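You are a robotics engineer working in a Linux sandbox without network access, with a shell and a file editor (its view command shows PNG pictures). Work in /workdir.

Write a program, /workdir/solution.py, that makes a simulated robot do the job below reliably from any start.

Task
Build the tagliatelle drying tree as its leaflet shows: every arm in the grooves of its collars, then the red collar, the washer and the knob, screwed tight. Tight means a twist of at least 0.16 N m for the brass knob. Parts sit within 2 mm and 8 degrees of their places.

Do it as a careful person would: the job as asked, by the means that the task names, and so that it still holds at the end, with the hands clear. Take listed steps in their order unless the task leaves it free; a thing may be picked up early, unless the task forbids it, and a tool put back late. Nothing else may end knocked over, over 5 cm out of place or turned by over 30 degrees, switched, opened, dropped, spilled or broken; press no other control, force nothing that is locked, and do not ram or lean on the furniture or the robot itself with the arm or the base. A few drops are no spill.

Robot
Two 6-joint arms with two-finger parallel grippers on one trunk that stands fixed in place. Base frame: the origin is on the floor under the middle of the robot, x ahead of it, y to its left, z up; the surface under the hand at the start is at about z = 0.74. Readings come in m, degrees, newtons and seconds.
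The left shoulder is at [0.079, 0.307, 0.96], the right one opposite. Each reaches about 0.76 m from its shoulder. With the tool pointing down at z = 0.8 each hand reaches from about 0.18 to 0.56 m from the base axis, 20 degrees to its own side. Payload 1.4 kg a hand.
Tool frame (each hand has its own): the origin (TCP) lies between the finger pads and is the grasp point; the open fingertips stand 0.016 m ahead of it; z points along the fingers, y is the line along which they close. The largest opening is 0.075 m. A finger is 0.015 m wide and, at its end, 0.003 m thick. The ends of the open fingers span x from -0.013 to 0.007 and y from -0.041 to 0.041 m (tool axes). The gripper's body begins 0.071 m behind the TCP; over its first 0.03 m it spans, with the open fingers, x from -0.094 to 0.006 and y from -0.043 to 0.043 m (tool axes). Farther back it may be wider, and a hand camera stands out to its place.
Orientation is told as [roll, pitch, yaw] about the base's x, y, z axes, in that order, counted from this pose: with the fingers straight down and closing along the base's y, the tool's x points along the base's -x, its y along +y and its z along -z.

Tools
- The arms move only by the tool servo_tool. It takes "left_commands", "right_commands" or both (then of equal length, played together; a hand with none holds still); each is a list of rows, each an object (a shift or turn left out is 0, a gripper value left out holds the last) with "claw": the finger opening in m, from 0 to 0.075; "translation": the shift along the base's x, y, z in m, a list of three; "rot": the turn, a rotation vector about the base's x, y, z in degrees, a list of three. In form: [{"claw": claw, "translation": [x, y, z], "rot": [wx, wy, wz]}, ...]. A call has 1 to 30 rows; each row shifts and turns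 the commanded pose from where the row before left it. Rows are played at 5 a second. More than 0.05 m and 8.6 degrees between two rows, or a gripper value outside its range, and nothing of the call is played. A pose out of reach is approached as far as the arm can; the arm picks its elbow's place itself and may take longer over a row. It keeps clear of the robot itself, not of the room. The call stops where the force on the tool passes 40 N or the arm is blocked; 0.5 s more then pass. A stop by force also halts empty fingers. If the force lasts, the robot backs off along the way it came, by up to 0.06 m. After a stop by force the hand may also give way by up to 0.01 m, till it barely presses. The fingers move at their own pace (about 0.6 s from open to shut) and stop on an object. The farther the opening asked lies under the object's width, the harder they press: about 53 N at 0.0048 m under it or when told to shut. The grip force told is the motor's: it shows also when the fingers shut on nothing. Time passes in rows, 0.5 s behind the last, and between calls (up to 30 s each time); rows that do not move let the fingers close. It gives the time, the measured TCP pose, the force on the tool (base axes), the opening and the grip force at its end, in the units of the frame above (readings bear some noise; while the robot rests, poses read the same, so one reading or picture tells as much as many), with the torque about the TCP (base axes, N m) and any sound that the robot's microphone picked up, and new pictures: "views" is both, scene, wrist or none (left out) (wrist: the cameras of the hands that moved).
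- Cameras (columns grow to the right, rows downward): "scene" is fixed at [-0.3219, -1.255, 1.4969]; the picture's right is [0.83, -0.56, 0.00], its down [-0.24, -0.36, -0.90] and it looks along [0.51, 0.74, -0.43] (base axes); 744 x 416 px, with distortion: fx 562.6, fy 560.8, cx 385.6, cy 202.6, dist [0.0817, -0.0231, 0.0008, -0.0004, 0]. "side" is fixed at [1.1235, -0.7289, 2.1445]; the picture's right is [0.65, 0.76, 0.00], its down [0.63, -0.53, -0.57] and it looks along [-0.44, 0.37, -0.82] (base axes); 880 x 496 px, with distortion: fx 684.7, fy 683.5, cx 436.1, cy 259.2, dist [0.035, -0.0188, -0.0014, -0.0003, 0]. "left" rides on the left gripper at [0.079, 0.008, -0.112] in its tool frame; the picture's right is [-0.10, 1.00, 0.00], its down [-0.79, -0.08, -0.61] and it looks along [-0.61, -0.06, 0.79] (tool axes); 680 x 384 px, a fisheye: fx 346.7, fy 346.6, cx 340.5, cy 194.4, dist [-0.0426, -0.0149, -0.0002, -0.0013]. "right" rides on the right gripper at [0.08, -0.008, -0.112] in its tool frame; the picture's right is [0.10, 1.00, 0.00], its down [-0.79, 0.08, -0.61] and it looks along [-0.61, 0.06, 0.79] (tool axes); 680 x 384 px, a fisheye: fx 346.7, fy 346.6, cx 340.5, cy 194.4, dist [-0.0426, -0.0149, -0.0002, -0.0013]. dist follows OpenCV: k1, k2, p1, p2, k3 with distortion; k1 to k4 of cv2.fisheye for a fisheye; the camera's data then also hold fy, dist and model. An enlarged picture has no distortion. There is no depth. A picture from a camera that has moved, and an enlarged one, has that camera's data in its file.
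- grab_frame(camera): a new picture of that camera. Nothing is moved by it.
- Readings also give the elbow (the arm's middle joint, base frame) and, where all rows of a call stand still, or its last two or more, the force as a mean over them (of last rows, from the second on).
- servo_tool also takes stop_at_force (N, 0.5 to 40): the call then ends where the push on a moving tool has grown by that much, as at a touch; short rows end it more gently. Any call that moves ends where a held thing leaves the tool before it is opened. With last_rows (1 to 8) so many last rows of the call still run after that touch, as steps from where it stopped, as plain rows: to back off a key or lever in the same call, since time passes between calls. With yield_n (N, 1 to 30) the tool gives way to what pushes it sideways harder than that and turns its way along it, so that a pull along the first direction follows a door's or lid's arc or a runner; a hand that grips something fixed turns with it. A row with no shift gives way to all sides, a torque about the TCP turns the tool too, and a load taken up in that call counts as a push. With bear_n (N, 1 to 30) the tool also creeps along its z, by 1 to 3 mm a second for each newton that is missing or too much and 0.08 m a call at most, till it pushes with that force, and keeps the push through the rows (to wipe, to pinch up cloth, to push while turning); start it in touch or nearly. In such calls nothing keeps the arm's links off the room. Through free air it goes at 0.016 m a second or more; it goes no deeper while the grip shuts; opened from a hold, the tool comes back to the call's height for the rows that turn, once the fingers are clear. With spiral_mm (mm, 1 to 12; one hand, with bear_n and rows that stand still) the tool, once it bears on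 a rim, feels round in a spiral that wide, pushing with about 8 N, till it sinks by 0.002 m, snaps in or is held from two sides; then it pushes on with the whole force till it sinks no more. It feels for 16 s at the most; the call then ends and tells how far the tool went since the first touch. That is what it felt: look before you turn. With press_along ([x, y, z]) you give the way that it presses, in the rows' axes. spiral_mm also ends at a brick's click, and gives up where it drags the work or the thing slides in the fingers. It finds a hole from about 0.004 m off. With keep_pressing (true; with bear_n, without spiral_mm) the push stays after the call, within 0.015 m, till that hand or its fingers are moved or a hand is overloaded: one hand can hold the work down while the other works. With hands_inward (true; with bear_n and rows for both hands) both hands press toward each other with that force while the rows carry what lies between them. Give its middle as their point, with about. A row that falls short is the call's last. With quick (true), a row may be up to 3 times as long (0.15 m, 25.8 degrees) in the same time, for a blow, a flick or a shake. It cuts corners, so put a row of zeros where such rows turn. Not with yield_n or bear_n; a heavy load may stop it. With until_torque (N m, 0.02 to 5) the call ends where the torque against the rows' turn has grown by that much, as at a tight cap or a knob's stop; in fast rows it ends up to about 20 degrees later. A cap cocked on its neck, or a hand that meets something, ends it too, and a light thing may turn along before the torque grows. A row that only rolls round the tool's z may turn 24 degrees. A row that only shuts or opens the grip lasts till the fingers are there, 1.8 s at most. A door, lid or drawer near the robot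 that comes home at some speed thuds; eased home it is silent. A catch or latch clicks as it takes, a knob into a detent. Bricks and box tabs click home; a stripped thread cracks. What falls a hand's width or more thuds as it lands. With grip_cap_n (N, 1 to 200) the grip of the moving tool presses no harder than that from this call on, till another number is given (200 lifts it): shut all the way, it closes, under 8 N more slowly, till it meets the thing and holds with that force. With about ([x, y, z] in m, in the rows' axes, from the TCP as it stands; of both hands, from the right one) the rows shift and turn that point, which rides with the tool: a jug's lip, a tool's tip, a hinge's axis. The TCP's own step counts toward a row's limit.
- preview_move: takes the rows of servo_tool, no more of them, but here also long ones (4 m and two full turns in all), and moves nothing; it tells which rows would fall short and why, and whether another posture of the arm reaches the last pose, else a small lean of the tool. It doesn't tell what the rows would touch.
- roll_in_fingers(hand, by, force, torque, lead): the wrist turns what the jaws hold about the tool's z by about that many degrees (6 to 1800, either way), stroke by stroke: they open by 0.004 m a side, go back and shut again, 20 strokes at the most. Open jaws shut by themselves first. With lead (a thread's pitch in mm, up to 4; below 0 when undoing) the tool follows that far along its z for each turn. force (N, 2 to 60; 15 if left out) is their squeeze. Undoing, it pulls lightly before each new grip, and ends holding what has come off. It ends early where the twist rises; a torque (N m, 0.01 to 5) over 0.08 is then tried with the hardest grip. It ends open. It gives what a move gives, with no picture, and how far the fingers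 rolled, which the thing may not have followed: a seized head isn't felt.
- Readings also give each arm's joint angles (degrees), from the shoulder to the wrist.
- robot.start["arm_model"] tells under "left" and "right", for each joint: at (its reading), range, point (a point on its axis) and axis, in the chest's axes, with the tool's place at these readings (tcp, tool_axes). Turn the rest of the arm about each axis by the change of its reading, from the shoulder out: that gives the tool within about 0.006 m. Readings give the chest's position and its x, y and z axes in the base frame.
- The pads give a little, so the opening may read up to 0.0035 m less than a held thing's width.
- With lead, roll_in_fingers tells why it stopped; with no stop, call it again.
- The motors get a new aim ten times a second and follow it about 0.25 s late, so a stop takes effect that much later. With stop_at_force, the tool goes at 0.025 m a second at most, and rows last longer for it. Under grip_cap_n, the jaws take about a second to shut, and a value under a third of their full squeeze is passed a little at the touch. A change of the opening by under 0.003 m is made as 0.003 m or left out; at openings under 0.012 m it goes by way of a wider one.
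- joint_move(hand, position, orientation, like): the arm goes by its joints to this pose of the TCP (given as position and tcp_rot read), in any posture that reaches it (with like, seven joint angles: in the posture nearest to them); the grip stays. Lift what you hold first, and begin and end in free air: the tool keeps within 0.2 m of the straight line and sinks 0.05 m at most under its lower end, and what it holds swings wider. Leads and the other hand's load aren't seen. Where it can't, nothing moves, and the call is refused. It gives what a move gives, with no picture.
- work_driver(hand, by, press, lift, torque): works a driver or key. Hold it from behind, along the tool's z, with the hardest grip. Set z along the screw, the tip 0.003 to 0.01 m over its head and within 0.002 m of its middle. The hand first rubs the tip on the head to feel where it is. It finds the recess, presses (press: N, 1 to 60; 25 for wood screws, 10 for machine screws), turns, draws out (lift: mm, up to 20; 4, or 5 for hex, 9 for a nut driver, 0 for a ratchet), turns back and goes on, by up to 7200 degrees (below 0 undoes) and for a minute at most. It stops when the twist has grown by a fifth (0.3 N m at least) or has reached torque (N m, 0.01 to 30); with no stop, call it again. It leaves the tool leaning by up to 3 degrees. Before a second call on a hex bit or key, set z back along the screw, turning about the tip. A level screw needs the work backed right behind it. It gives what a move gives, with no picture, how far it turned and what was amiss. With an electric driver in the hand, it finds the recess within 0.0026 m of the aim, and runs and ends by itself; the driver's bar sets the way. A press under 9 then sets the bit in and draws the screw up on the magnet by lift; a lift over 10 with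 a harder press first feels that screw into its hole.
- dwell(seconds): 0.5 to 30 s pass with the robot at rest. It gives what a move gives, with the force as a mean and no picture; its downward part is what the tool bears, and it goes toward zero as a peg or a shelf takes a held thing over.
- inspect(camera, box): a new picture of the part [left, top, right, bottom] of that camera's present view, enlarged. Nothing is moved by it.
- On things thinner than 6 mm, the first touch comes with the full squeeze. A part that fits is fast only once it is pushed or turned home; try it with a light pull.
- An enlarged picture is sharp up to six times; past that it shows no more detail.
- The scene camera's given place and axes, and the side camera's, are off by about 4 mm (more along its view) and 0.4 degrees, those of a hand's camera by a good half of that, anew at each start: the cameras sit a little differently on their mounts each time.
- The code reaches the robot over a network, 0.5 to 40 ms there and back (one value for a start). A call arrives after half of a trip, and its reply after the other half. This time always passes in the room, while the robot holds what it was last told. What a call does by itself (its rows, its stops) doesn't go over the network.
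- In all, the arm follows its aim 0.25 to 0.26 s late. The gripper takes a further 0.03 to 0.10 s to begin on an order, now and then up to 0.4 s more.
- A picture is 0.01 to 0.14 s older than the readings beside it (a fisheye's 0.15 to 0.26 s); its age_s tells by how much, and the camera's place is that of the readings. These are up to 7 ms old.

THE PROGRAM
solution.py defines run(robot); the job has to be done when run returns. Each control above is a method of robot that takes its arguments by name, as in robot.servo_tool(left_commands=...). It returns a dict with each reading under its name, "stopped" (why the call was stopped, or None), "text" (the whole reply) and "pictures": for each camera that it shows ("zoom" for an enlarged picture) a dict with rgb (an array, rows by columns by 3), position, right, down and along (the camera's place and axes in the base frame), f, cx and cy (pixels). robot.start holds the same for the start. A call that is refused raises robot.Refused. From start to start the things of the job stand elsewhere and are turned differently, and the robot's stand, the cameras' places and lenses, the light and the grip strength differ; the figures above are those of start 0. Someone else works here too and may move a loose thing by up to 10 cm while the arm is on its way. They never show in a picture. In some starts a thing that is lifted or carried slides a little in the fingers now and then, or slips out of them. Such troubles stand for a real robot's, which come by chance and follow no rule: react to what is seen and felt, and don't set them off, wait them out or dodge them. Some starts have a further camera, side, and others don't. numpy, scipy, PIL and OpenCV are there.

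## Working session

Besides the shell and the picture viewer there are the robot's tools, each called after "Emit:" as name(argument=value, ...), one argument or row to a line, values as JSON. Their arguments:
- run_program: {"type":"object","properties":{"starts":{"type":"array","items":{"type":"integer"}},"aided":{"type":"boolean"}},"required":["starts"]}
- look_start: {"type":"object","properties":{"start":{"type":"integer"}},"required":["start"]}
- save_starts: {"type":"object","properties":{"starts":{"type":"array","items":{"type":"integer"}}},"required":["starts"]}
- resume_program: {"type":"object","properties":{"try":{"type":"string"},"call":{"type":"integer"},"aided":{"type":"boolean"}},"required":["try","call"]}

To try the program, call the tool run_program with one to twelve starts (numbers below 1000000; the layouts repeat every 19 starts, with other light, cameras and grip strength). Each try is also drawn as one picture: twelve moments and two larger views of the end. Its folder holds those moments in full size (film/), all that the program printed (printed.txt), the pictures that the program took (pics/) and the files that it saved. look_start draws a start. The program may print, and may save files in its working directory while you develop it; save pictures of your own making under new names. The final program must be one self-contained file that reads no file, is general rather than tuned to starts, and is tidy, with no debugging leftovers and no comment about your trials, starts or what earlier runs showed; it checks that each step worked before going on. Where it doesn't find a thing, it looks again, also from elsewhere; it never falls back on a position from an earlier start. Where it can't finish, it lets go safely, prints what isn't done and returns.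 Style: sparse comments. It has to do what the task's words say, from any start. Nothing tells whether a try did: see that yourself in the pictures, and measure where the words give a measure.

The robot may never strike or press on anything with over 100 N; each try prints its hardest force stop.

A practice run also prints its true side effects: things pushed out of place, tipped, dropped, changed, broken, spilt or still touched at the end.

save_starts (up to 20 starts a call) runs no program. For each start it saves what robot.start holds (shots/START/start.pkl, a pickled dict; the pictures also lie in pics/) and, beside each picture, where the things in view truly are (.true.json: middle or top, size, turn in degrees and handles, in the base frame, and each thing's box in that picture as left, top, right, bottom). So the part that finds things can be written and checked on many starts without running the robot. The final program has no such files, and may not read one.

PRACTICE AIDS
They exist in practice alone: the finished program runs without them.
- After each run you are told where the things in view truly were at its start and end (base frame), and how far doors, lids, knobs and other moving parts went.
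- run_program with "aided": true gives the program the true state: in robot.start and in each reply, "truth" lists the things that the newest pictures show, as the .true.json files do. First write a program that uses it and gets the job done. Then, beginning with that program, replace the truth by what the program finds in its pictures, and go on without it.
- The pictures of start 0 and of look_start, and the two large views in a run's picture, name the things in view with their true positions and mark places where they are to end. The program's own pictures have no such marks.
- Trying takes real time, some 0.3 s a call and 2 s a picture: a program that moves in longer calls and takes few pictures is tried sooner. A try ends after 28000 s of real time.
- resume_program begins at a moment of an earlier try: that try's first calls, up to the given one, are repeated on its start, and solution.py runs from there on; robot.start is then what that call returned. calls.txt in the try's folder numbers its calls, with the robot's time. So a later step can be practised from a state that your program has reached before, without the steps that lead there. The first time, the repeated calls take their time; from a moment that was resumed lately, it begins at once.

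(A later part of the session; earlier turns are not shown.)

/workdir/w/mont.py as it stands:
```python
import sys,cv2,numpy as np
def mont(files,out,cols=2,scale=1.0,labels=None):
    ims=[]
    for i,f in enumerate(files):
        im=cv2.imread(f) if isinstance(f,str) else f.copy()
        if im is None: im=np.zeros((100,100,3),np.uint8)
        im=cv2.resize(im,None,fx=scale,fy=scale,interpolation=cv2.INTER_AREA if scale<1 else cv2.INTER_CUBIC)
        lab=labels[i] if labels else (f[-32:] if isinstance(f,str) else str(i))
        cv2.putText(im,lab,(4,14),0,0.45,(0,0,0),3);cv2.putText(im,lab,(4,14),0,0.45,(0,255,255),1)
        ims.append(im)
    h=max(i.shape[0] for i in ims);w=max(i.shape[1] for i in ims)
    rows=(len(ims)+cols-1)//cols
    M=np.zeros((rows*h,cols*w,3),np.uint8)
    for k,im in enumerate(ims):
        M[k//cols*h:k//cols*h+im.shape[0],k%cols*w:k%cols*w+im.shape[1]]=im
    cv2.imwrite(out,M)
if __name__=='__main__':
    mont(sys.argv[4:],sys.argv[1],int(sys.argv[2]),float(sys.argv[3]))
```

```bash
cd /workdir; cat w/kfit.py | head -40; cat w/sfm.py; cat solution.py; cat w/tr.py; python3 w/tr.py | head -60
```

```text
import sys; sys.path.insert(0,'/workdir/w')
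from sfm import *
def grav(k,q):
    p,R,J,P=k.fk(q,True); A=J[3:].T
    ms=[(1.2,(P[1]+P[2])/2,1),(1.0,(P[2]+P[3])/2,2),(.45,(P[3]+P[4])/2,3),(.4,P[5],4),(.6,p-R[:,2]*.08-R[:,0]*.044,5)]
    tau=np.zeros(6)
    for m,c,l in ms:
        for j in range(l+1): tau[j]+=A[j]@np.cross(c-P[j],[0,0,-9.81*m])
    return tau
for run in sys.argv[1:]:
  st,K,V=load(run);C,R=pickle.load(open(run+'/poses.pkl','rb'))
  for h in('right','left'):
    k=K[h];idx=[i for i,v in enumerate(V) if v['h']==h]
    Q=np.array([k.ik(V[i]['tp'],V[i]['tR'],V[i]['q'])[0] for i in idx]);DQ=np.array([V[i]['dq'] for i in idx])
    G=np.array([grav(k,q) for q in Q])
    Rm=Rot.from_matrix([V[i]['tR'].T@V[i]['R'] for i in idx]).mean().as_matrix();Cm=np.mean([V[i]['tR'].T@(V[i]['C']-V[i]['tp']) for i in idx],0)
    def res(x,mask,full=False):
        y=np.zeros(37);y[mask]=x
        out=[];jr=[]
        for n,i in enumerate(idx):
            q=Q[n]+y[13:19]+y[19:25]*G[n]+y[25:31]*np.sign(DQ[n])+y[31:37]*np.tanh(G[n]/.03)
            p,Rt,J,_=k.fk(q,True)
            c=p+Rt@(Cm+y[7:10]);Rc=Rt@rv(y[10:13])@Rm
            W=rv(y[:3]);ct=W@(C[i]-[.4,0,.9])*(1+y[6])+[.4,0,.9]+y[3:6]
            e=np.r_[ct-c,logr(W@R[i]@Rc.T)]
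            out.append(np.r_[e[:3]*1e3,np.degrees(e[3:])*4])
            J[:3]+=np.cross(J[3:].T,c-p).T;jr.append(np.degrees(np.linalg.solve(J,e)))
        if full: return np.array(out),y,np.array(jr)
        return np.r_[np.ravel(out),y[7:10]/.003*.5,y[10:13]/.005*.5,y[13:]/.05*.5]
    for name,mask in(('offs',list(range(19))),('+grav',list(range(25))),('+gback',list(range(25))+list(range(31,37))),('+all',list(range(37)))):
        s=least_squares(res,np.zeros(len(mask)),args=(mask,),loss='soft_l1',x_scale=.01)
        o,y,jr=res(s.x,mask,True)
        print(run,h,name,'rms mm',o[:,:3].std(0),'deg',o[:,3:].std(0)/4,'joint res',jr.std(0))
    print('  world',np.degrees(y[:3]),y[3:6]*1e3,y[6],'cam',y[7:10]*1e3,np.degrees(y[10:13]))
    print('  offs',np.degrees(y[13:19]),'grav',np.degrees(y[19:25]),'back',np.degrees(y[25:31]),'gback',np.degrees(y[31:37]), 'G',G.mean(0))
import sys; sys.path.insert(0,'/workdir/w')
from kin import *
import cv2,time
from scipy.optimize import least_squares
from scipy.sparse import lil_matrix
np.set_printoptions(precision=2,suppress=True,linewidth=200)
def logr(R): return Rot.from_matrix(R).as_rotvec()
def load(run):
    L=pickle.load(open(run+'/log.pkl','rb')); st=L[0][2]
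    K={h:Kin(st['arm_model'][h],np.array(st['chest position'])) for h in('left','right')}
    V=[];last=st;prevq={h:K[h].at for h in K};qq={h:K[h].at for h in K}
    for n,a,r in L[1:]:
        if 'left_position' in r:
            last=r
            for h in K:
                q=np.radians(r[h+'_joint angles'])[[0,1,3,4,5,6]]
                if np.abs(q-qq[h]).max()>.02: prevq[h]=qq[h]
                qq[h]=q
        if n=='inspect':
            h=a['camera'];p=r['pictures']['zoom']
            Rc=Rot.from_matrix(np.array([p['right'],p['down'],p['along']]).T).as_matrix()
            tp=np.array(last[h+'_position']);tR=Rot.from_euler('xyz',last[h+'_tcp_rot'],degrees=True).as_matrix()@R0
            V.append(dict(h=h,img=p['rgb'],C=np.array(p['position']),R=Rc,f=p['f'],c=np.array([p['cx'],p['cy']]),q=qq[h],dq=qq[h]-prevq[h],tp=tp,tR=tR))
    return st,K,V
def feats(v,sift,cl):
    g=cv2.cvtColor(v['img'],cv2.COLOR_RGB2GRAY)
    s=0.0007; C=v['C']; ext=.33
    fw=v['R'][:,2].copy(); fw[2]=0; c=C[:2]+fw[:2]*.2
    N=int(2*ext/s)
    A=np.array([[s,0,c[0]-ext-C[0]],[0,s,c[1]-ext-C[1]],[0,0,.745-C[2]]])
    Km=np.array([[v['f'],0,v['c'][0]],[0,v['f'],v['c'][1]],[0,0,1]])
    H=Km@v['R'].T@A
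    o=cv2.warpPerspective(g,H,(N,N),flags=cv2.INTER_LINEAR|cv2.WARP_INVERSE_MAP)
    m0=np.full(g.shape,255,np.uint8); m0[:4]=0;m0[-4:]=0;m0[:,:4]=0;m0[:,-4:]=0
    m0[500:,:270]=0;m0[500:,410:]=0
    m=cv2.warpPerspective(m0,H,(N,N),flags=cv2.INTER_NEAREST|cv2.WARP_INVERSE_MAP)
    yy,xx=np.mgrid[:N,:N]; m[(H[2,0]*xx+H[2,1]*yy+H[2,2])<.02]=0
    m=cv2.erode(m,np.ones((9,9),np.uint8))
    k,d=sift.detectAndCompute(cl.apply(o),m)
    P=np.array([x.pt for x in k]).reshape(-1,2)
    uv=cv2.perspectiveTransform(P[None],H)[0] if len(k) else P
    W=P*s+c-ext
    k2,d2=sift.detectAndCompute(cl.apply(g),m0)
    return (uv,d,W),(np.array([x.pt for x in k2]),d2)
if __name__=='__main__':
    run=sys.argv[1]
    st,K,V=load(run)
    sift=cv2.SIFT_create(2500,contrastThreshold=.01,enable_precise_upscale=True);cl=cv2.createCLAHE(3,(8,8))
    t=time.time()
    F=[feats(v,sift,cl) for v in V]; print(time.time()-t)
    bf=cv2.BFMatcher(); M=[]
    for i in range(len(V)):
        for j in range(i):
            A=[];B=[]
            for kind in (0,1):
                a,b=F[i][kind],F[j][kind]
                if a[1] is None or b[1] is None or len(b[1])<2: continue
                D=2-2*(a[1]/np.linalg.norm(a[1],axis=1)[:,None])@(b[1]/np.linalg.norm(b[1],axis=1)[:,None]).T
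                o=np.argpartition(D,1,axis=1)[:,:2]; d=np.take_along_axis(D,o,1)
                ok=(d[:,0]<.55*d[:,1])&(D.argmin(0)[o[:,0]]==np.arange(len(D)))
                if kind==0: ok&=np.linalg.norm(a[2]-b[2][o[:,0]],axis=1)<.1
                A.append(a[0][ok]);B.append(b[0][o[ok,0]])
            A=(np.vstack(A)-V[i]['c'])/V[i]['f'];B=(np.vstack(B)-V[j]['c'])/V[j]['f']
            if len(A)<15: continue
            E,m=cv2.findEssentialMat(A,B,np.eye(3),cv2.RANSAC,.999,1.0/V[i]['f'])
            m=m[:,0]>0
            if m.sum()>=15 and m.mean()>.35: M.append((i,j,A[m],B[m]))
    print(time.time()-t,len(M),sum(len(m[2]) for m in M))
    cnt=np.zeros(len(V),int)
    for i,j,A,B in M: cnt[i]+=len(A);cnt[j]+=len(A)
    print(cnt)
    pickle.dump(M,open(run+'/M.pkl','wb'))
import numpy as np, cv2, time, pickle, os
from scipy.spatial.transform import Rotation as Rot
np.set_printoptions(precision=4,suppress=True,linewidth=200)
R0=np.diag([-1.,1,-1])
def rv(v): return Rot.from_rotvec(v).as_matrix()
def logr(R): return Rot.from_matrix(R).as_rotvec()
def tool(az,pitch,roll=0):
    return rv([0,0,np.radians(az)])@rv([0,-np.radians(pitch),0])@R0@rv([0,0,np.radians(roll)])
class Dev:
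    def __init__(s,robot):
        s.robot=robot; s.r=robot.start; s.log=[('start',{},robot.start)]; s.n=0
        s.cmd={h:s.pose(h) for h in('left','right')}
    def pose(s,h):
        return np.array(s.r[h+'_position']),Rot.from_euler('xyz',s.r[h+'_tcp_rot'],degrees=True).as_matrix()@R0
    def call(s,name,**k):
        r=getattr(s.robot,name)(**k); s.n+=1
        if 'left_position' in r: s.r=r
        s.log.append((name,k,r)); return r
    def rows(s,h,p,R,step=.02,astep=6,claw=None):
        p0,Rc=s.cmd[h]; d=np.array(p)-p0; w=np.degrees(logr(R@Rc.T))
        n=int(max(1,np.ceil(np.linalg.norm(d)/step),np.ceil(np.linalg.norm(w)/astep)))
        row={'translation':(d/n).tolist(),'rot':(w/n).tolist()}
        if claw is not None: row['claw']=claw
        return [dict(row) for _ in range(n)]
    def go(s,h,p,R=None,step=.02,astep=6,claw=None,hold=0,quiet=False,**k):
        R=s.cmd[h][1] if R is None else R
        rows=s.rows(h,p,R,step,astep,claw)+[{'translation':[0,0,0]}]*hold
        while rows:
            r=s.call('servo_tool',**{h+'_commands':rows[:30]},**k); rows=rows[30:]
            if r['stopped']: break
        s.cmd[h]=(np.array(p,float),R)
        pp,RR=s.pose(h)
        if not quiet: print(s.n,h,'t',r['time_s'],'cmd',np.array(p),'err mm',np.round((pp-p)*1e3,1),'deg',np.round(np.degrees(logr(RR@R.T)),1),'F',r[h+'_force'],'M',r[h+'_moment'],'o',r[h+'_opening'],r['stopped'] or '')
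        return r
    def claw(s,h,w,**k):
        r=s.call('servo_tool',**{h+'_commands':[{'claw':w}]},**k)
        print(s.n,h,'claw',w,'->',r[h+'_opening'],r[h+'_grasp_force'],r['stopped'] or '');return r
    def save(s):
        pickle.dump(s.log,open('log.pkl','wb'))
class Kin:
    def __init__(s,m,chest):
        k=[0,1,3,4,5,6]
        s.at=np.radians(m['at'])[k]; s.rng=np.radians(m['range'])[k]
        s.pt=np.array(m['point'])[k]+chest; s.ax=np.array(m['axis'])[k]; s.ax/=np.linalg.norm(s.ax,axis=1)[:,None]
        s.p=np.array(m['tcp'])+chest; s.R=Rot.from_matrix(np.array(m['tool_axes']).T).as_matrix()
    def fk(s,q,jac=False):
        R=np.eye(3);t=np.zeros(3);A=[];P=[]
        for i in range(6):
            A.append(R@s.ax[i]);P.append(R@s.pt[i]+t)
            Ri=rv(s.ax[i]*(q[i]-s.at[i]))
            t=t+R@(s.pt[i]-Ri@s.pt[i]);R=R@Ri
        p=R@s.p+t
        if jac:
            A=np.array(A);P=np.array(P)
            return p,R@s.R,np.vstack([np.cross(A,p-P).T,A.T]),P
        return p,R@s.R
    def ik(s,p,R,q=None):
        if q is None:
            d=p-s.pt[0]; az=np.arctan2(d[1],d[0])*s.ax[0][2]
            q=np.array([az,.6,1.6,0.3,1.57,0])
        q=q.copy()
        for it in range(60):
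            pp,RR,J,P=s.fk(q,True)
            e=np.r_[p-pp,.2*Rot.from_matrix(R@RR.T).as_rotvec()];J[3:]*=.2
            if np.linalg.norm(e)<1e-5: break
            dq=np.linalg.solve(J.T@J+1e-5*np.eye(6),J.T@e)
            dq*=min(1,.3/np.abs(dq).max())
            q=np.clip(q+dq,s.rng[:,0],s.rng[:,1])
        return q,np.linalg.norm(e)
def run(robot):
    D=Dev(robot)
    H=('left','right')
    K={h:Kin(robot.start['arm_model'][h],np.array(robot.start['chest position'])) for h in H}
    out=[]
    try:
      for P in ([.45,.2,1.0,-20,45],[.5,.3,.82,0,35]):
        q0={}
        for h,s in zip(H,(1,-1)):
            p=np.array([P[0],s*P[1],P[2]]);R=tool(s*P[3],P[4]); D.go(h,p,R,quiet=True); q0[h]=K[h].ik(p,R)[0]
        sg=np.array([1,1,1,-1,1,1])
        seq=[(0,0),(0,0),(0,0)]+[(a,0) for a in np.r_[np.arange(.25,2.1,.25),[2,2],np.arange(1.75,-2.1,-.25),[-2,-2],1,1,1,1.1,1.2,1.3,1.4,1.5,1.5,-1,-1,-1,-1.1,-1.2,-1.3,-1.3,.5,.5,-1.2,-1.2,.8,.8,.8]]
        for a,_ in seq:
            k={}
            for h in H:
                p,R=K[h].fk(q0[h]+np.radians(a)*sg); p0,Rc=D.cmd[h]
                k[h+'_commands']=[{'translation':(p-p0).tolist(),'rot':np.degrees(logr(R@Rc.T)).tolist()}]; D.cmd[h]=(p,R)
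                if np.linalg.norm(p-p0)>.049 or np.linalg.norm(k[h+'_commands'][0]['rot'])>8.5: print('big')
            try: r=D.call('servo_tool',**k)
            except robot.Refused:
                for h in H: k[h+'_commands']=[{x:[y/2 for y in v] for x,v in k[h+'_commands'][0].items()}]*2
                r=D.call('servo_tool',**k)
            out.append([a,r['time_s']]+[x for h in H for x in np.degrees(K[h].ik(*D.pose(h),q0[h])[0]-q0[h])*sg])
    finally: np.save('out.npy',out); D.save()
import json,glob,pickle
for s in range(19):
    T={}
    for f in glob.glob(f'shots/{s}/pics/*.true.json'):
        for t in json.load(open(f))['things']:
            T[(t['name'],tuple(t['centre']))]=t
    d=pickle.load(open(f'shots/{s}/start.pkl','rb'))
    print('start',s,'L',d['left_position'],'R',d['right_position'],'chest',d['chest position'][2], {c:(p['rgb'].shape[:2],p['f']) for c,p in d['pictures'].items() if c in('left','right')})
    arms=[t for (n,c),t in sorted(T.items()) if n=='drying arm']
    print('   arms',len(arms),[(t['centre'],t['yaw']) for t in (arms[0],arms[-1])],arms[0]['size'])
    print('   ','; '.join(f"{n.split()[0]+n.split()[-1][0]} {c[0]:.3f} {c[1]:.3f} {t['foot_top_z'][0]:.3f} {t['yaw']:.0f}"+(f" T{t['tilt']}" if t['tilt'] else '') for (n,c),t in sorted(T.items()) if n!='drying arm'))
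start 0 L [0.2933, 0.4115, 0.9697] R [0.279, -0.1838, 1.0167] chest 0.9601 {'right': ((384, 680), 346.7), 'left': ((384, 680), 346.7)}
   arms 6 [([0.433, 0.272, 0.761], 1.0), ([0.439, 0.032, 0.761], 1.0)] [0.26, 0.024, 0.008]
    brassk 0.351 -0.465 0.745 100; collart 0.415 -0.385 0.740 -90; groovedc 0.323 -0.329 0.745 -106; groovedc 0.394 -0.301 0.745 -133; groovedc 0.414 -0.429 0.745 -145; groovedc 0.436 -0.557 0.740 37; groovedc 0.613 -0.492 0.740 -81; marblef 0.503 -0.122 0.740 166; redc 0.487 -0.317 0.745 -70; widew 0.343 -0.385 0.754 -90
start 1 L [0.2838, 0.436, 0.9708] R [0.2406, -0.488, 0.9704] chest 0.9599 {'right': ((384, 680), 346.7), 'left': ((384, 680), 346.7)}
   arms 6 [([0.537, 0.307, 0.761], 1.0), ([0.541, 0.116, 0.761], 1.0)] [0.26, 0.024, 0.008]
    brassk 0.487 -0.501 0.740 -52; collart 0.510 -0.329 0.740 -90; groovedc 0.440 -0.255 0.745 93; groovedc 0.494 -0.393 0.745 7; groovedc 0.510 -0.329 0.745 -15; groovedc 0.596 -0.333 0.745 49; groovedc 0.670 -0.453 0.740 15; marblef 0.473 -0.089 0.740 173; redc 0.535 -0.246 0.745 21; widew 0.438 -0.330 0.754 -90
start 2 L [0.2677, 0.4588, 0.9693] R [0.2603, -0.469, 0.9699] chest 0.9599 {'right': ((384, 680), 346.7), 'left': ((384, 680), 346.7)}
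   arms 6 [([0.575, 0.122, 0.761], -1.0), ([0.579, 0.362, 0.761], -1.0)] [0.26, 0.024, 0.008]
    brassk 0.433 -0.362 0.738 173 T14; collart 0.565 -0.285 0.740 -90; groovedc 0.511 -0.202 0.745 70; groovedc 0.540 -0.477 0.740 14; groovedc 0.565 -0.353 0.745 -60; groovedc 0.565 -0.285 0.745 -15; groovedc 0.746 -0.387 0.740 -8; marblef 0.596 -0.029 0.740 -75; redc 0.637 -0.217 0.745 -70; widew 0.493 -0.285 0.754 -90
start 3 L [0.2919, 0.4144, 0.9991] R [0.2242, -0.5063, 0.9717] chest 0.9598 {'right': ((384, 680), 346.7), 'left': ((384, 680), 346.7)}
   arms 6 [([0.475, 0.019, 0.761], 0.0), ([0.477, 0.259, 0.761], 0.0)] [0.26, 0.024, 0.008]
    brassk 0.372 -0.426 0.745 -95; collart 0.450 -0.371 0.740 -95; groovedc 0.394 -0.311 0.745 -94; groovedc 0.443 -0.439 0.745 -65; groovedc 0.450 -0.371 0.745 -20; groovedc 0.542 -0.540 0.740 100; groovedc 0.613 -0.419 0.740 158; marblef 0.567 -0.120 0.740 91; redc 0.528 -0.310 0.745 -75; widew 0.378 -0.364 0.754 -95
start 4 L [0.2568, 0.468, 0.9705] R [0.2674, -0.4588, 1.0076] chest 0.96 {'right': ((384, 680), 346.7), 'left': ((384, 680), 346.7)}
   arms 6 [([0.552, 0.421, 0.761], 1.0), ([0.558, 0.182, 0.761], 1.0)] [0.26, 0.024, 0.008]
    brassk 0.407 -0.326 0.745 93; collart 0.501 -0.265 0.740 -85; groovedc 0.501 -0.265 0.745 -10; groovedc 0.507 -0.333 0.745 -55; groovedc 0.572 -0.209 0.745 179; groovedc 0.690 -0.358 0.740 -165; groovedc 0.692 -0.230 0.740 116; marblef 0.512 -0.004 0.740 -178; redc 0.416 -0.211 0.745 129; widew 0.429 -0.272 0.754 -85
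start 5 L [0.2547, 0.4782, 0.9699] R [0.2696, -0.4508, 0.969] chest 0.9598 {'right': ((384, 680), 346.7), 'left': ((384, 680), 346.7)}
   arms 6 [([0.533, 0.423, 0.761], 1.0), ([0.537, 0.183, 0.761], 1.0)] [0.26, 0.024, 0.008]
    brassk 0.423 -0.279 0.745 170; collart 0.515 -0.235 0.740 -90; groovedc 0.432 -0.185 0.745 -176; groovedc 0.515 -0.235 0.745 -15; groovedc 0.515 -0.167 0.745 -110; groovedc 0.682 -0.315 0.740 -136; groovedc 0.687 -0.223 0.740 -176; marblef 0.586 0.010 0.740 -64; redc 0.587 -0.167 0.745 -70; widew 0.443 -0.235 0.754 -90
start 6 L [0.2405, 0.4865, 0.9698] R [0.2777, -0.4359, 1.0038] chest 0.96 {'right': ((384, 680), 346.7), 'left': ((384, 680), 346.7)}
   arms 6 [([0.546, 0.461, 0.761], 3.0), ([0.559, 0.222, 0.761], 3.0)] [0.26, 0.024, 0.008]
    brassk 0.439 -0.265 0.745 -89; dryingt 0.552 0.342 0.740 -87; groovedc 0.452 -0.132 0.745 113; groovedc 0.510 -0.202 0.745 -14; groovedc 0.511 -0.270 0.745 -59; groovedc 0.683 -0.176 0.740 85; groovedc 0.710 -0.264 0.740 12; marblef 0.607 0.057 0.740 -101; redc 0.581 -0.172 0.745 137; widew 0.438 -0.203 0.754 -89
start 7 L [0.2803, 0.4357, 0.9714] R [0.292, -0.1592, 1.0269] chest 0.96 {'right': ((384, 680), 346.7), 'left': ((384, 680), 346.7)}
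   arms 6 [([0.44, 0.08, 0.761], 0.0), ([0.44, 0.32, 0.761], 0.0)] [0.26, 0.024, 0.008]
    brassk 0.309 -0.244 0.745 126; collart 0.402 -0.314 0.740 -85; groovedc 0.329 -0.386 0.745 132; groovedc 0.396 -0.246 0.745 -105; groovedc 0.408 -0.382 0.745 -55; groovedc 0.419 -0.489 0.740 134; groovedc 0.584 -0.439 0.740 -112; marblef 0.505 -0.078 0.740 -95; redc 0.468 -0.240 0.745 -65; widew 0.330 -0.321 0.754 -85
start 8 L [0.2645, 0.4539, 0.9722] R [0.2564, -0.4658, 0.9718] chest 0.96 {'right': ((384, 680), 346.7), 'left': ((384, 680), 346.7)}
   arms 6 [([0.484, 0.327, 0.761], 1.0), ([0.487, 0.135, 0.761], 1.0)] [0.26, 0.024, 0.008]
    brassk 0.393 -0.347 0.745 -90; collart 0.465 -0.285 0.740 -90; groovedc 0.412 -0.207 0.745 -97; groovedc 0.465 -0.353 0.745 -60; groovedc 0.465 -0.285 0.745 -15; groovedc 0.628 -0.444 0.740 -74; groovedc 0.656 -0.273 0.740 -84; marblef 0.469 -0.033 0.740 -112; redc 0.537 -0.217 0.745 -70; widew 0.393 -0.285 0.754 -90
start 9 L [0.2809, 0.4366, 0.9697] R [0.2423, -0.4878, 1.0074] chest 0.9601 {'right': ((384, 680), 346.7), 'left': ((384, 680), 346.7)}
   arms 6 [([0.54, 0.08, 0.761], 0.0), ([0.54, 0.32, 0.761], 0.0)] [0.26, 0.024, 0.008]
    brassk 0.413 -0.273 0.745 25; collart 0.514 -0.331 0.740 -90; groovedc 0.514 -0.331 0.745 -15; groovedc 0.514 -0.263 0.745 -110; groovedc 0.515 -0.399 0.745 -60; groovedc 0.690 -0.343 0.740 91; groovedc 0.696 -0.479 0.740 -143; marblef 0.494 -0.072 0.740 15; redc 0.603 -0.298 0.745 151; widew 0.442 -0.332 0.754 -90
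start 10 L [0.267, 0.4603, 0.9702] R [0.2588, -0.4659, 0.9705] chest 0.96 {'right': ((384, 680), 346.7), 'left': ((384, 680), 346.7)}
   arms 6 [([0.464, 0.133, 0.761], -1.0), ([0.469, 0.373, 0.761], -1.0)] [0.26, 0.024, 0.008]
    brassk 0.388 -0.234 0.745 97; collart 0.457 -0.295 0.740 -92; groovedc 0.454 -0.363 0.745 -62; groovedc 0.457 -0.295 0.745 -17; groovedc 0.459 -0.228 0.745 -112; groovedc 0.526 -0.366 0.745 -42; groovedc 0.618 -0.327 0.740 -9; marblef 0.480 -0.012 0.740 -96; redc 0.535 -0.214 0.745 45; widew 0.385 -0.293 0.754 -92
start 11 L [0.2699, 0.4585, 1.0117] R [0.2549, -0.4683, 0.9698] chest 0.9599 {'right': ((384, 680), 346.7), 'left': ((384, 680), 346.7)}
   arms 6 [([0.551, 0.276, 0.761], 0.0), ([0.552, 0.228, 0.761], 0.0)] [0.26, 0.024, 0.008]
    brassk 0.418 -0.372 0.745 151; collart 0.501 -0.280 0.740 -90; groovedc 0.408 -0.201 0.745 136; groovedc 0.501 -0.348 0.745 -60; groovedc 0.501 -0.280 0.745 -15; groovedc 0.544 -0.435 0.740 -166; groovedc 0.677 -0.397 0.740 38; marblef 0.601 -0.052 0.740 -81; redc 0.573 -0.212 0.745 -70; widew 0.429 -0.280 0.754 -90
start 12 L [0.2807, 0.4344, 0.9709] R [0.2401, -0.487, 1.0152] chest 0.9601 {'right': ((384, 680), 346.7), 'left': ((384, 680), 346.7)}
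   arms 6 [([0.54, 0.08, 0.761], 0.0), ([0.54, 0.32, 0.761], 0.0)] [0.26, 0.024, 0.008]
    brassk 0.413 -0.400 0.745 -90; collart 0.515 -0.335 0.740 -90; groovedc 0.429 -0.276 0.745 -8; groovedc 0.510 -0.415 0.745 138; groovedc 0.515 -0.267 0.745 -110; groovedc 0.631 -0.471 0.740 55; groovedc 0.699 -0.413 0.740 -98; marblef 0.489 -0.090 0.740 -152; redc 0.587 -0.267 0.745 -70; widew 0.443 -0.335 0.754 -90
start 13 L [0.2661, 0.4592, 0.9682] R [0.2584, -0.4655, 1.0133] chest 0.9601 {'right': ((384, 680), 346.7), 'left': ((384, 680), 346.7)}
   arms 6 [([0.537, 0.369, 0.761], 2.0), ([0.544, 0.129, 0.761], 2.0)] [0.26, 0.024, 0.008]
    brassk 0.383 -0.272 0.737 -23 T15; dryingt 0.540 0.249 0.740 -88; groovedc 0.423 -0.202 0.745 -35; groovedc 0.500 -0.223 0.745 -58; groovedc 0.504 -0.327 0.745 -113; groovedc 0.692 -0.384 0.740 103; groovedc 0.704 -0.286 0.740 -16; marblef 0.550 -0.030 0.740 -87; redc 0.609 -0.205 0.745 40; widew 0.443 -0.285 0.754 -90
start 14 L [0.246, 0.4794, 0.9699] R [0.2748, -0.4439, 0.9706] chest 0.96 {'right': ((384, 680), 346.7), 'left': ((384, 680), 346.7)}
   arms 6 [([0.49, 0.18, 0.761], 0.0), ([0.49, 0.42, 0.761], 0.0)] [0.26, 0.024, 0.008]
    brassk 0.333 -0.231 0.738 97 T14; collart 0.465 -0.235 0.740 -90; groovedc 0.412 -0.310 0.745 77; groovedc 0.449 -0.152 0.745 149; groovedc 0.465 -0.235 0.745 -15; groovedc 0.531 -0.386 0.740 -46; groovedc 0.620 -0.273 0.740 114; marblef 0.515 0.040 0.740 -95; redc 0.556 -0.164 0.745 -130; widew 0.393 -0.235 0.754 -90
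start 15 L [0.3231, 0.225, 0.9735] R [0.2821, -0.4265, 0.97] chest 0.9601 {'right': ((384, 680), 346.7), 'left': ((384, 680), 346.7)}
   arms 6 [([0.464, 0.229, 0.761], 0.0), ([0.464, 0.469, 0.761], 0.0)] [0.26, 0.024, 0.008]
    brassk 0.342 -0.252 0.745 76; dryingt 0.464 0.349 0.740 -90; groovedc 0.444 -0.276 0.745 -62; groovedc 0.447 -0.208 0.745 -17; groovedc 0.449 -0.140 0.745 -112; groovedc 0.531 -0.211 0.745 166; groovedc 0.659 -0.209 0.740 108; marblef 0.556 0.082 0.740 -177; redc 0.521 -0.143 0.745 -72; widew 0.375 -0.205 0.754 -92
start 16 L [0.2641, 0.4566, 0.9711] R [0.2594, -0.4666, 1.0052] chest 0.9601 {'right': ((384, 680), 346.7), 'left': ((384, 680), 346.7)}
   arms 6 [([0.54, 0.13, 0.761], 0.0), ([0.54, 0.37, 0.761], 0.0)] [0.26, 0.024, 0.008]
    brassk 0.427 -0.334 0.745 -163; collart 0.515 -0.285 0.740 -90; groovedc 0.451 -0.200 0.745 157; groovedc 0.506 -0.337 0.745 -139; groovedc 0.523 -0.249 0.745 -85; groovedc 0.579 -0.432 0.740 157; groovedc 0.597 -0.336 0.745 -165; marblef 0.509 -0.025 0.740 109; redc 0.587 -0.217 0.745 -70; widew 0.443 -0.285 0.754 -90
start 17 L [0.2909, 0.1634, 1.0129] R [0.3061, -0.1275, 0.9736] chest 0.96 {'right': ((384, 680), 346.7), 'left': ((384, 680), 346.7)}
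   arms 6 [([0.426, 0.182, 0.761], -6.0), ([0.449, 0.421, 0.761], -6.0)] [0.26, 0.024, 0.008]
    brassk 0.343 -0.297 0.745 -90; collart 0.415 -0.235 0.740 -90; groovedc 0.415 -0.303 0.745 -60; groovedc 0.415 -0.235 0.745 -15; groovedc 0.415 -0.167 0.745 -110; groovedc 0.467 -0.407 0.740 115; groovedc 0.502 -0.319 0.745 9; marblef 0.480 0.004 0.740 76; redc 0.487 -0.167 0.745 -70; widew 0.343 -0.235 0.754 -90
start 18 L [0.2665, 0.4545, 0.9714] R [0.2562, -0.4692, 0.9968] chest 0.9599 {'right': ((384, 680), 346.7), 'left': ((384, 680), 346.7)}
   arms 6 [([0.527, 0.134, 0.761], -1.0), ([0.531, 0.374, 0.761], -1.0)] [0.26, 0.024, 0.008]
    brassk 0.409 -0.367 0.745 158; dryingt 0.529 0.254 0.740 -91; groovedc 0.502 -0.367 0.745 -132; groovedc 0.515 -0.285 0.745 -15; groovedc 0.515 -0.217 0.745 -110; groovedc 0.584 -0.438 0.740 -105; groovedc 0.703 -0.325 0.740 -179; marblef 0.547 -0.046 0.740 26; redc 0.587 -0.217 0.745 -70; widew 0.443 -0.285 0.754 -90
```

View /workdir/start0/pics/000_side.png

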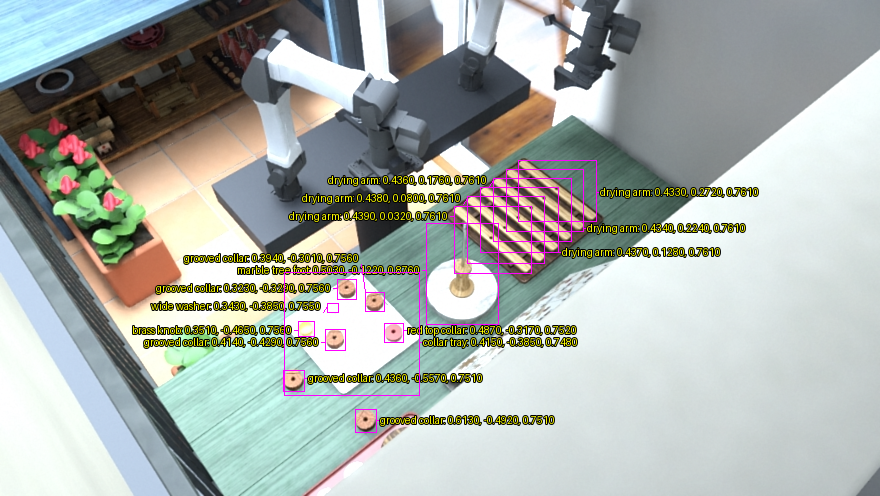

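View /workdir/start0/pics/000_right.png

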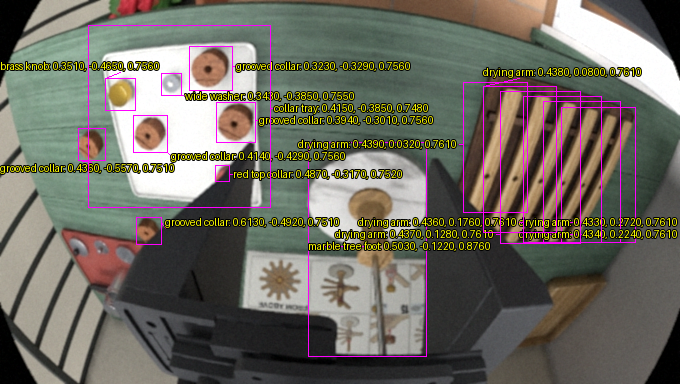

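```bash
cd /workdir; ls runs/006_start17/pics | grep png | tr '\n' ' '; ls runs/004_start17/pics | grep png | tr '\n' ' '; ls runs/003_start17/pics | grep png | tr '\n' ' '; python3 w/mont.py w/m1.png 5 0.45 $(ls runs/006_start17/pics/*zoom.png | head -20)
```

```text
000_left.png 000_right.png 000_scene.png 000_side.png 001_zoom.png 002_zoom.png 006_zoom.png 007_zoom.png 008_zoom.png 010_zoom.png 011_zoom.png 014_zoom.png 015_zoom.png 019_zoom.png 020_zoom.png 022_zoom.png 026_zoom.png 032_zoom.png 000_left.png 000_right.png 000_scene.png 000_side.png 002_zoom.png 003_zoom.png 004_zoom.png 005_zoom.png 006_zoom.png 007_zoom.png 010_zoom.png 011_zoom.png 013_zoom.png 014_zoom.png 018_zoom.png 019_zoom.png 021_zoom.png 022_zoom.png 000_left.png 000_right.png 000_scene.png 000_side.png 043_left.png 044_zoom.png 045_right.png 046_zoom.png 047_side.png 048_scene.png 
```

View /workdir/w/m1.png

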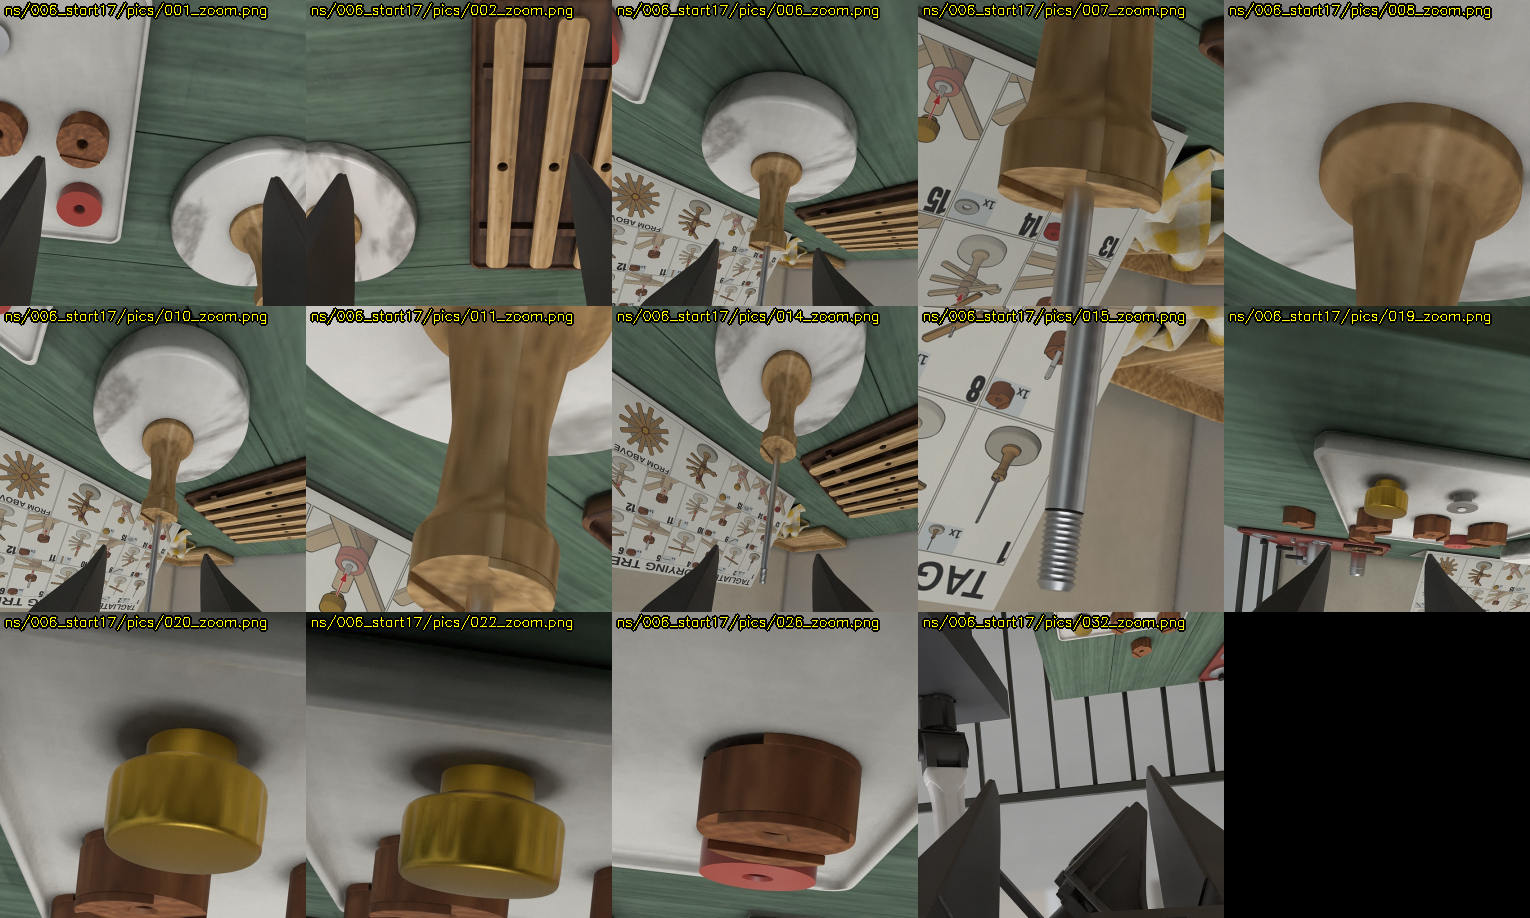

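```bash
cd /workdir; python3 w/mont.py w/m1.png 2 1.1 runs/006_start17/pics/{026,007,022,019}_zoom.png; python3 w/mont.py w/m2.png 4 0.55 $(ls runs/004_start17/pics/*zoom.png | head -20)
```

```text
(no output)
```

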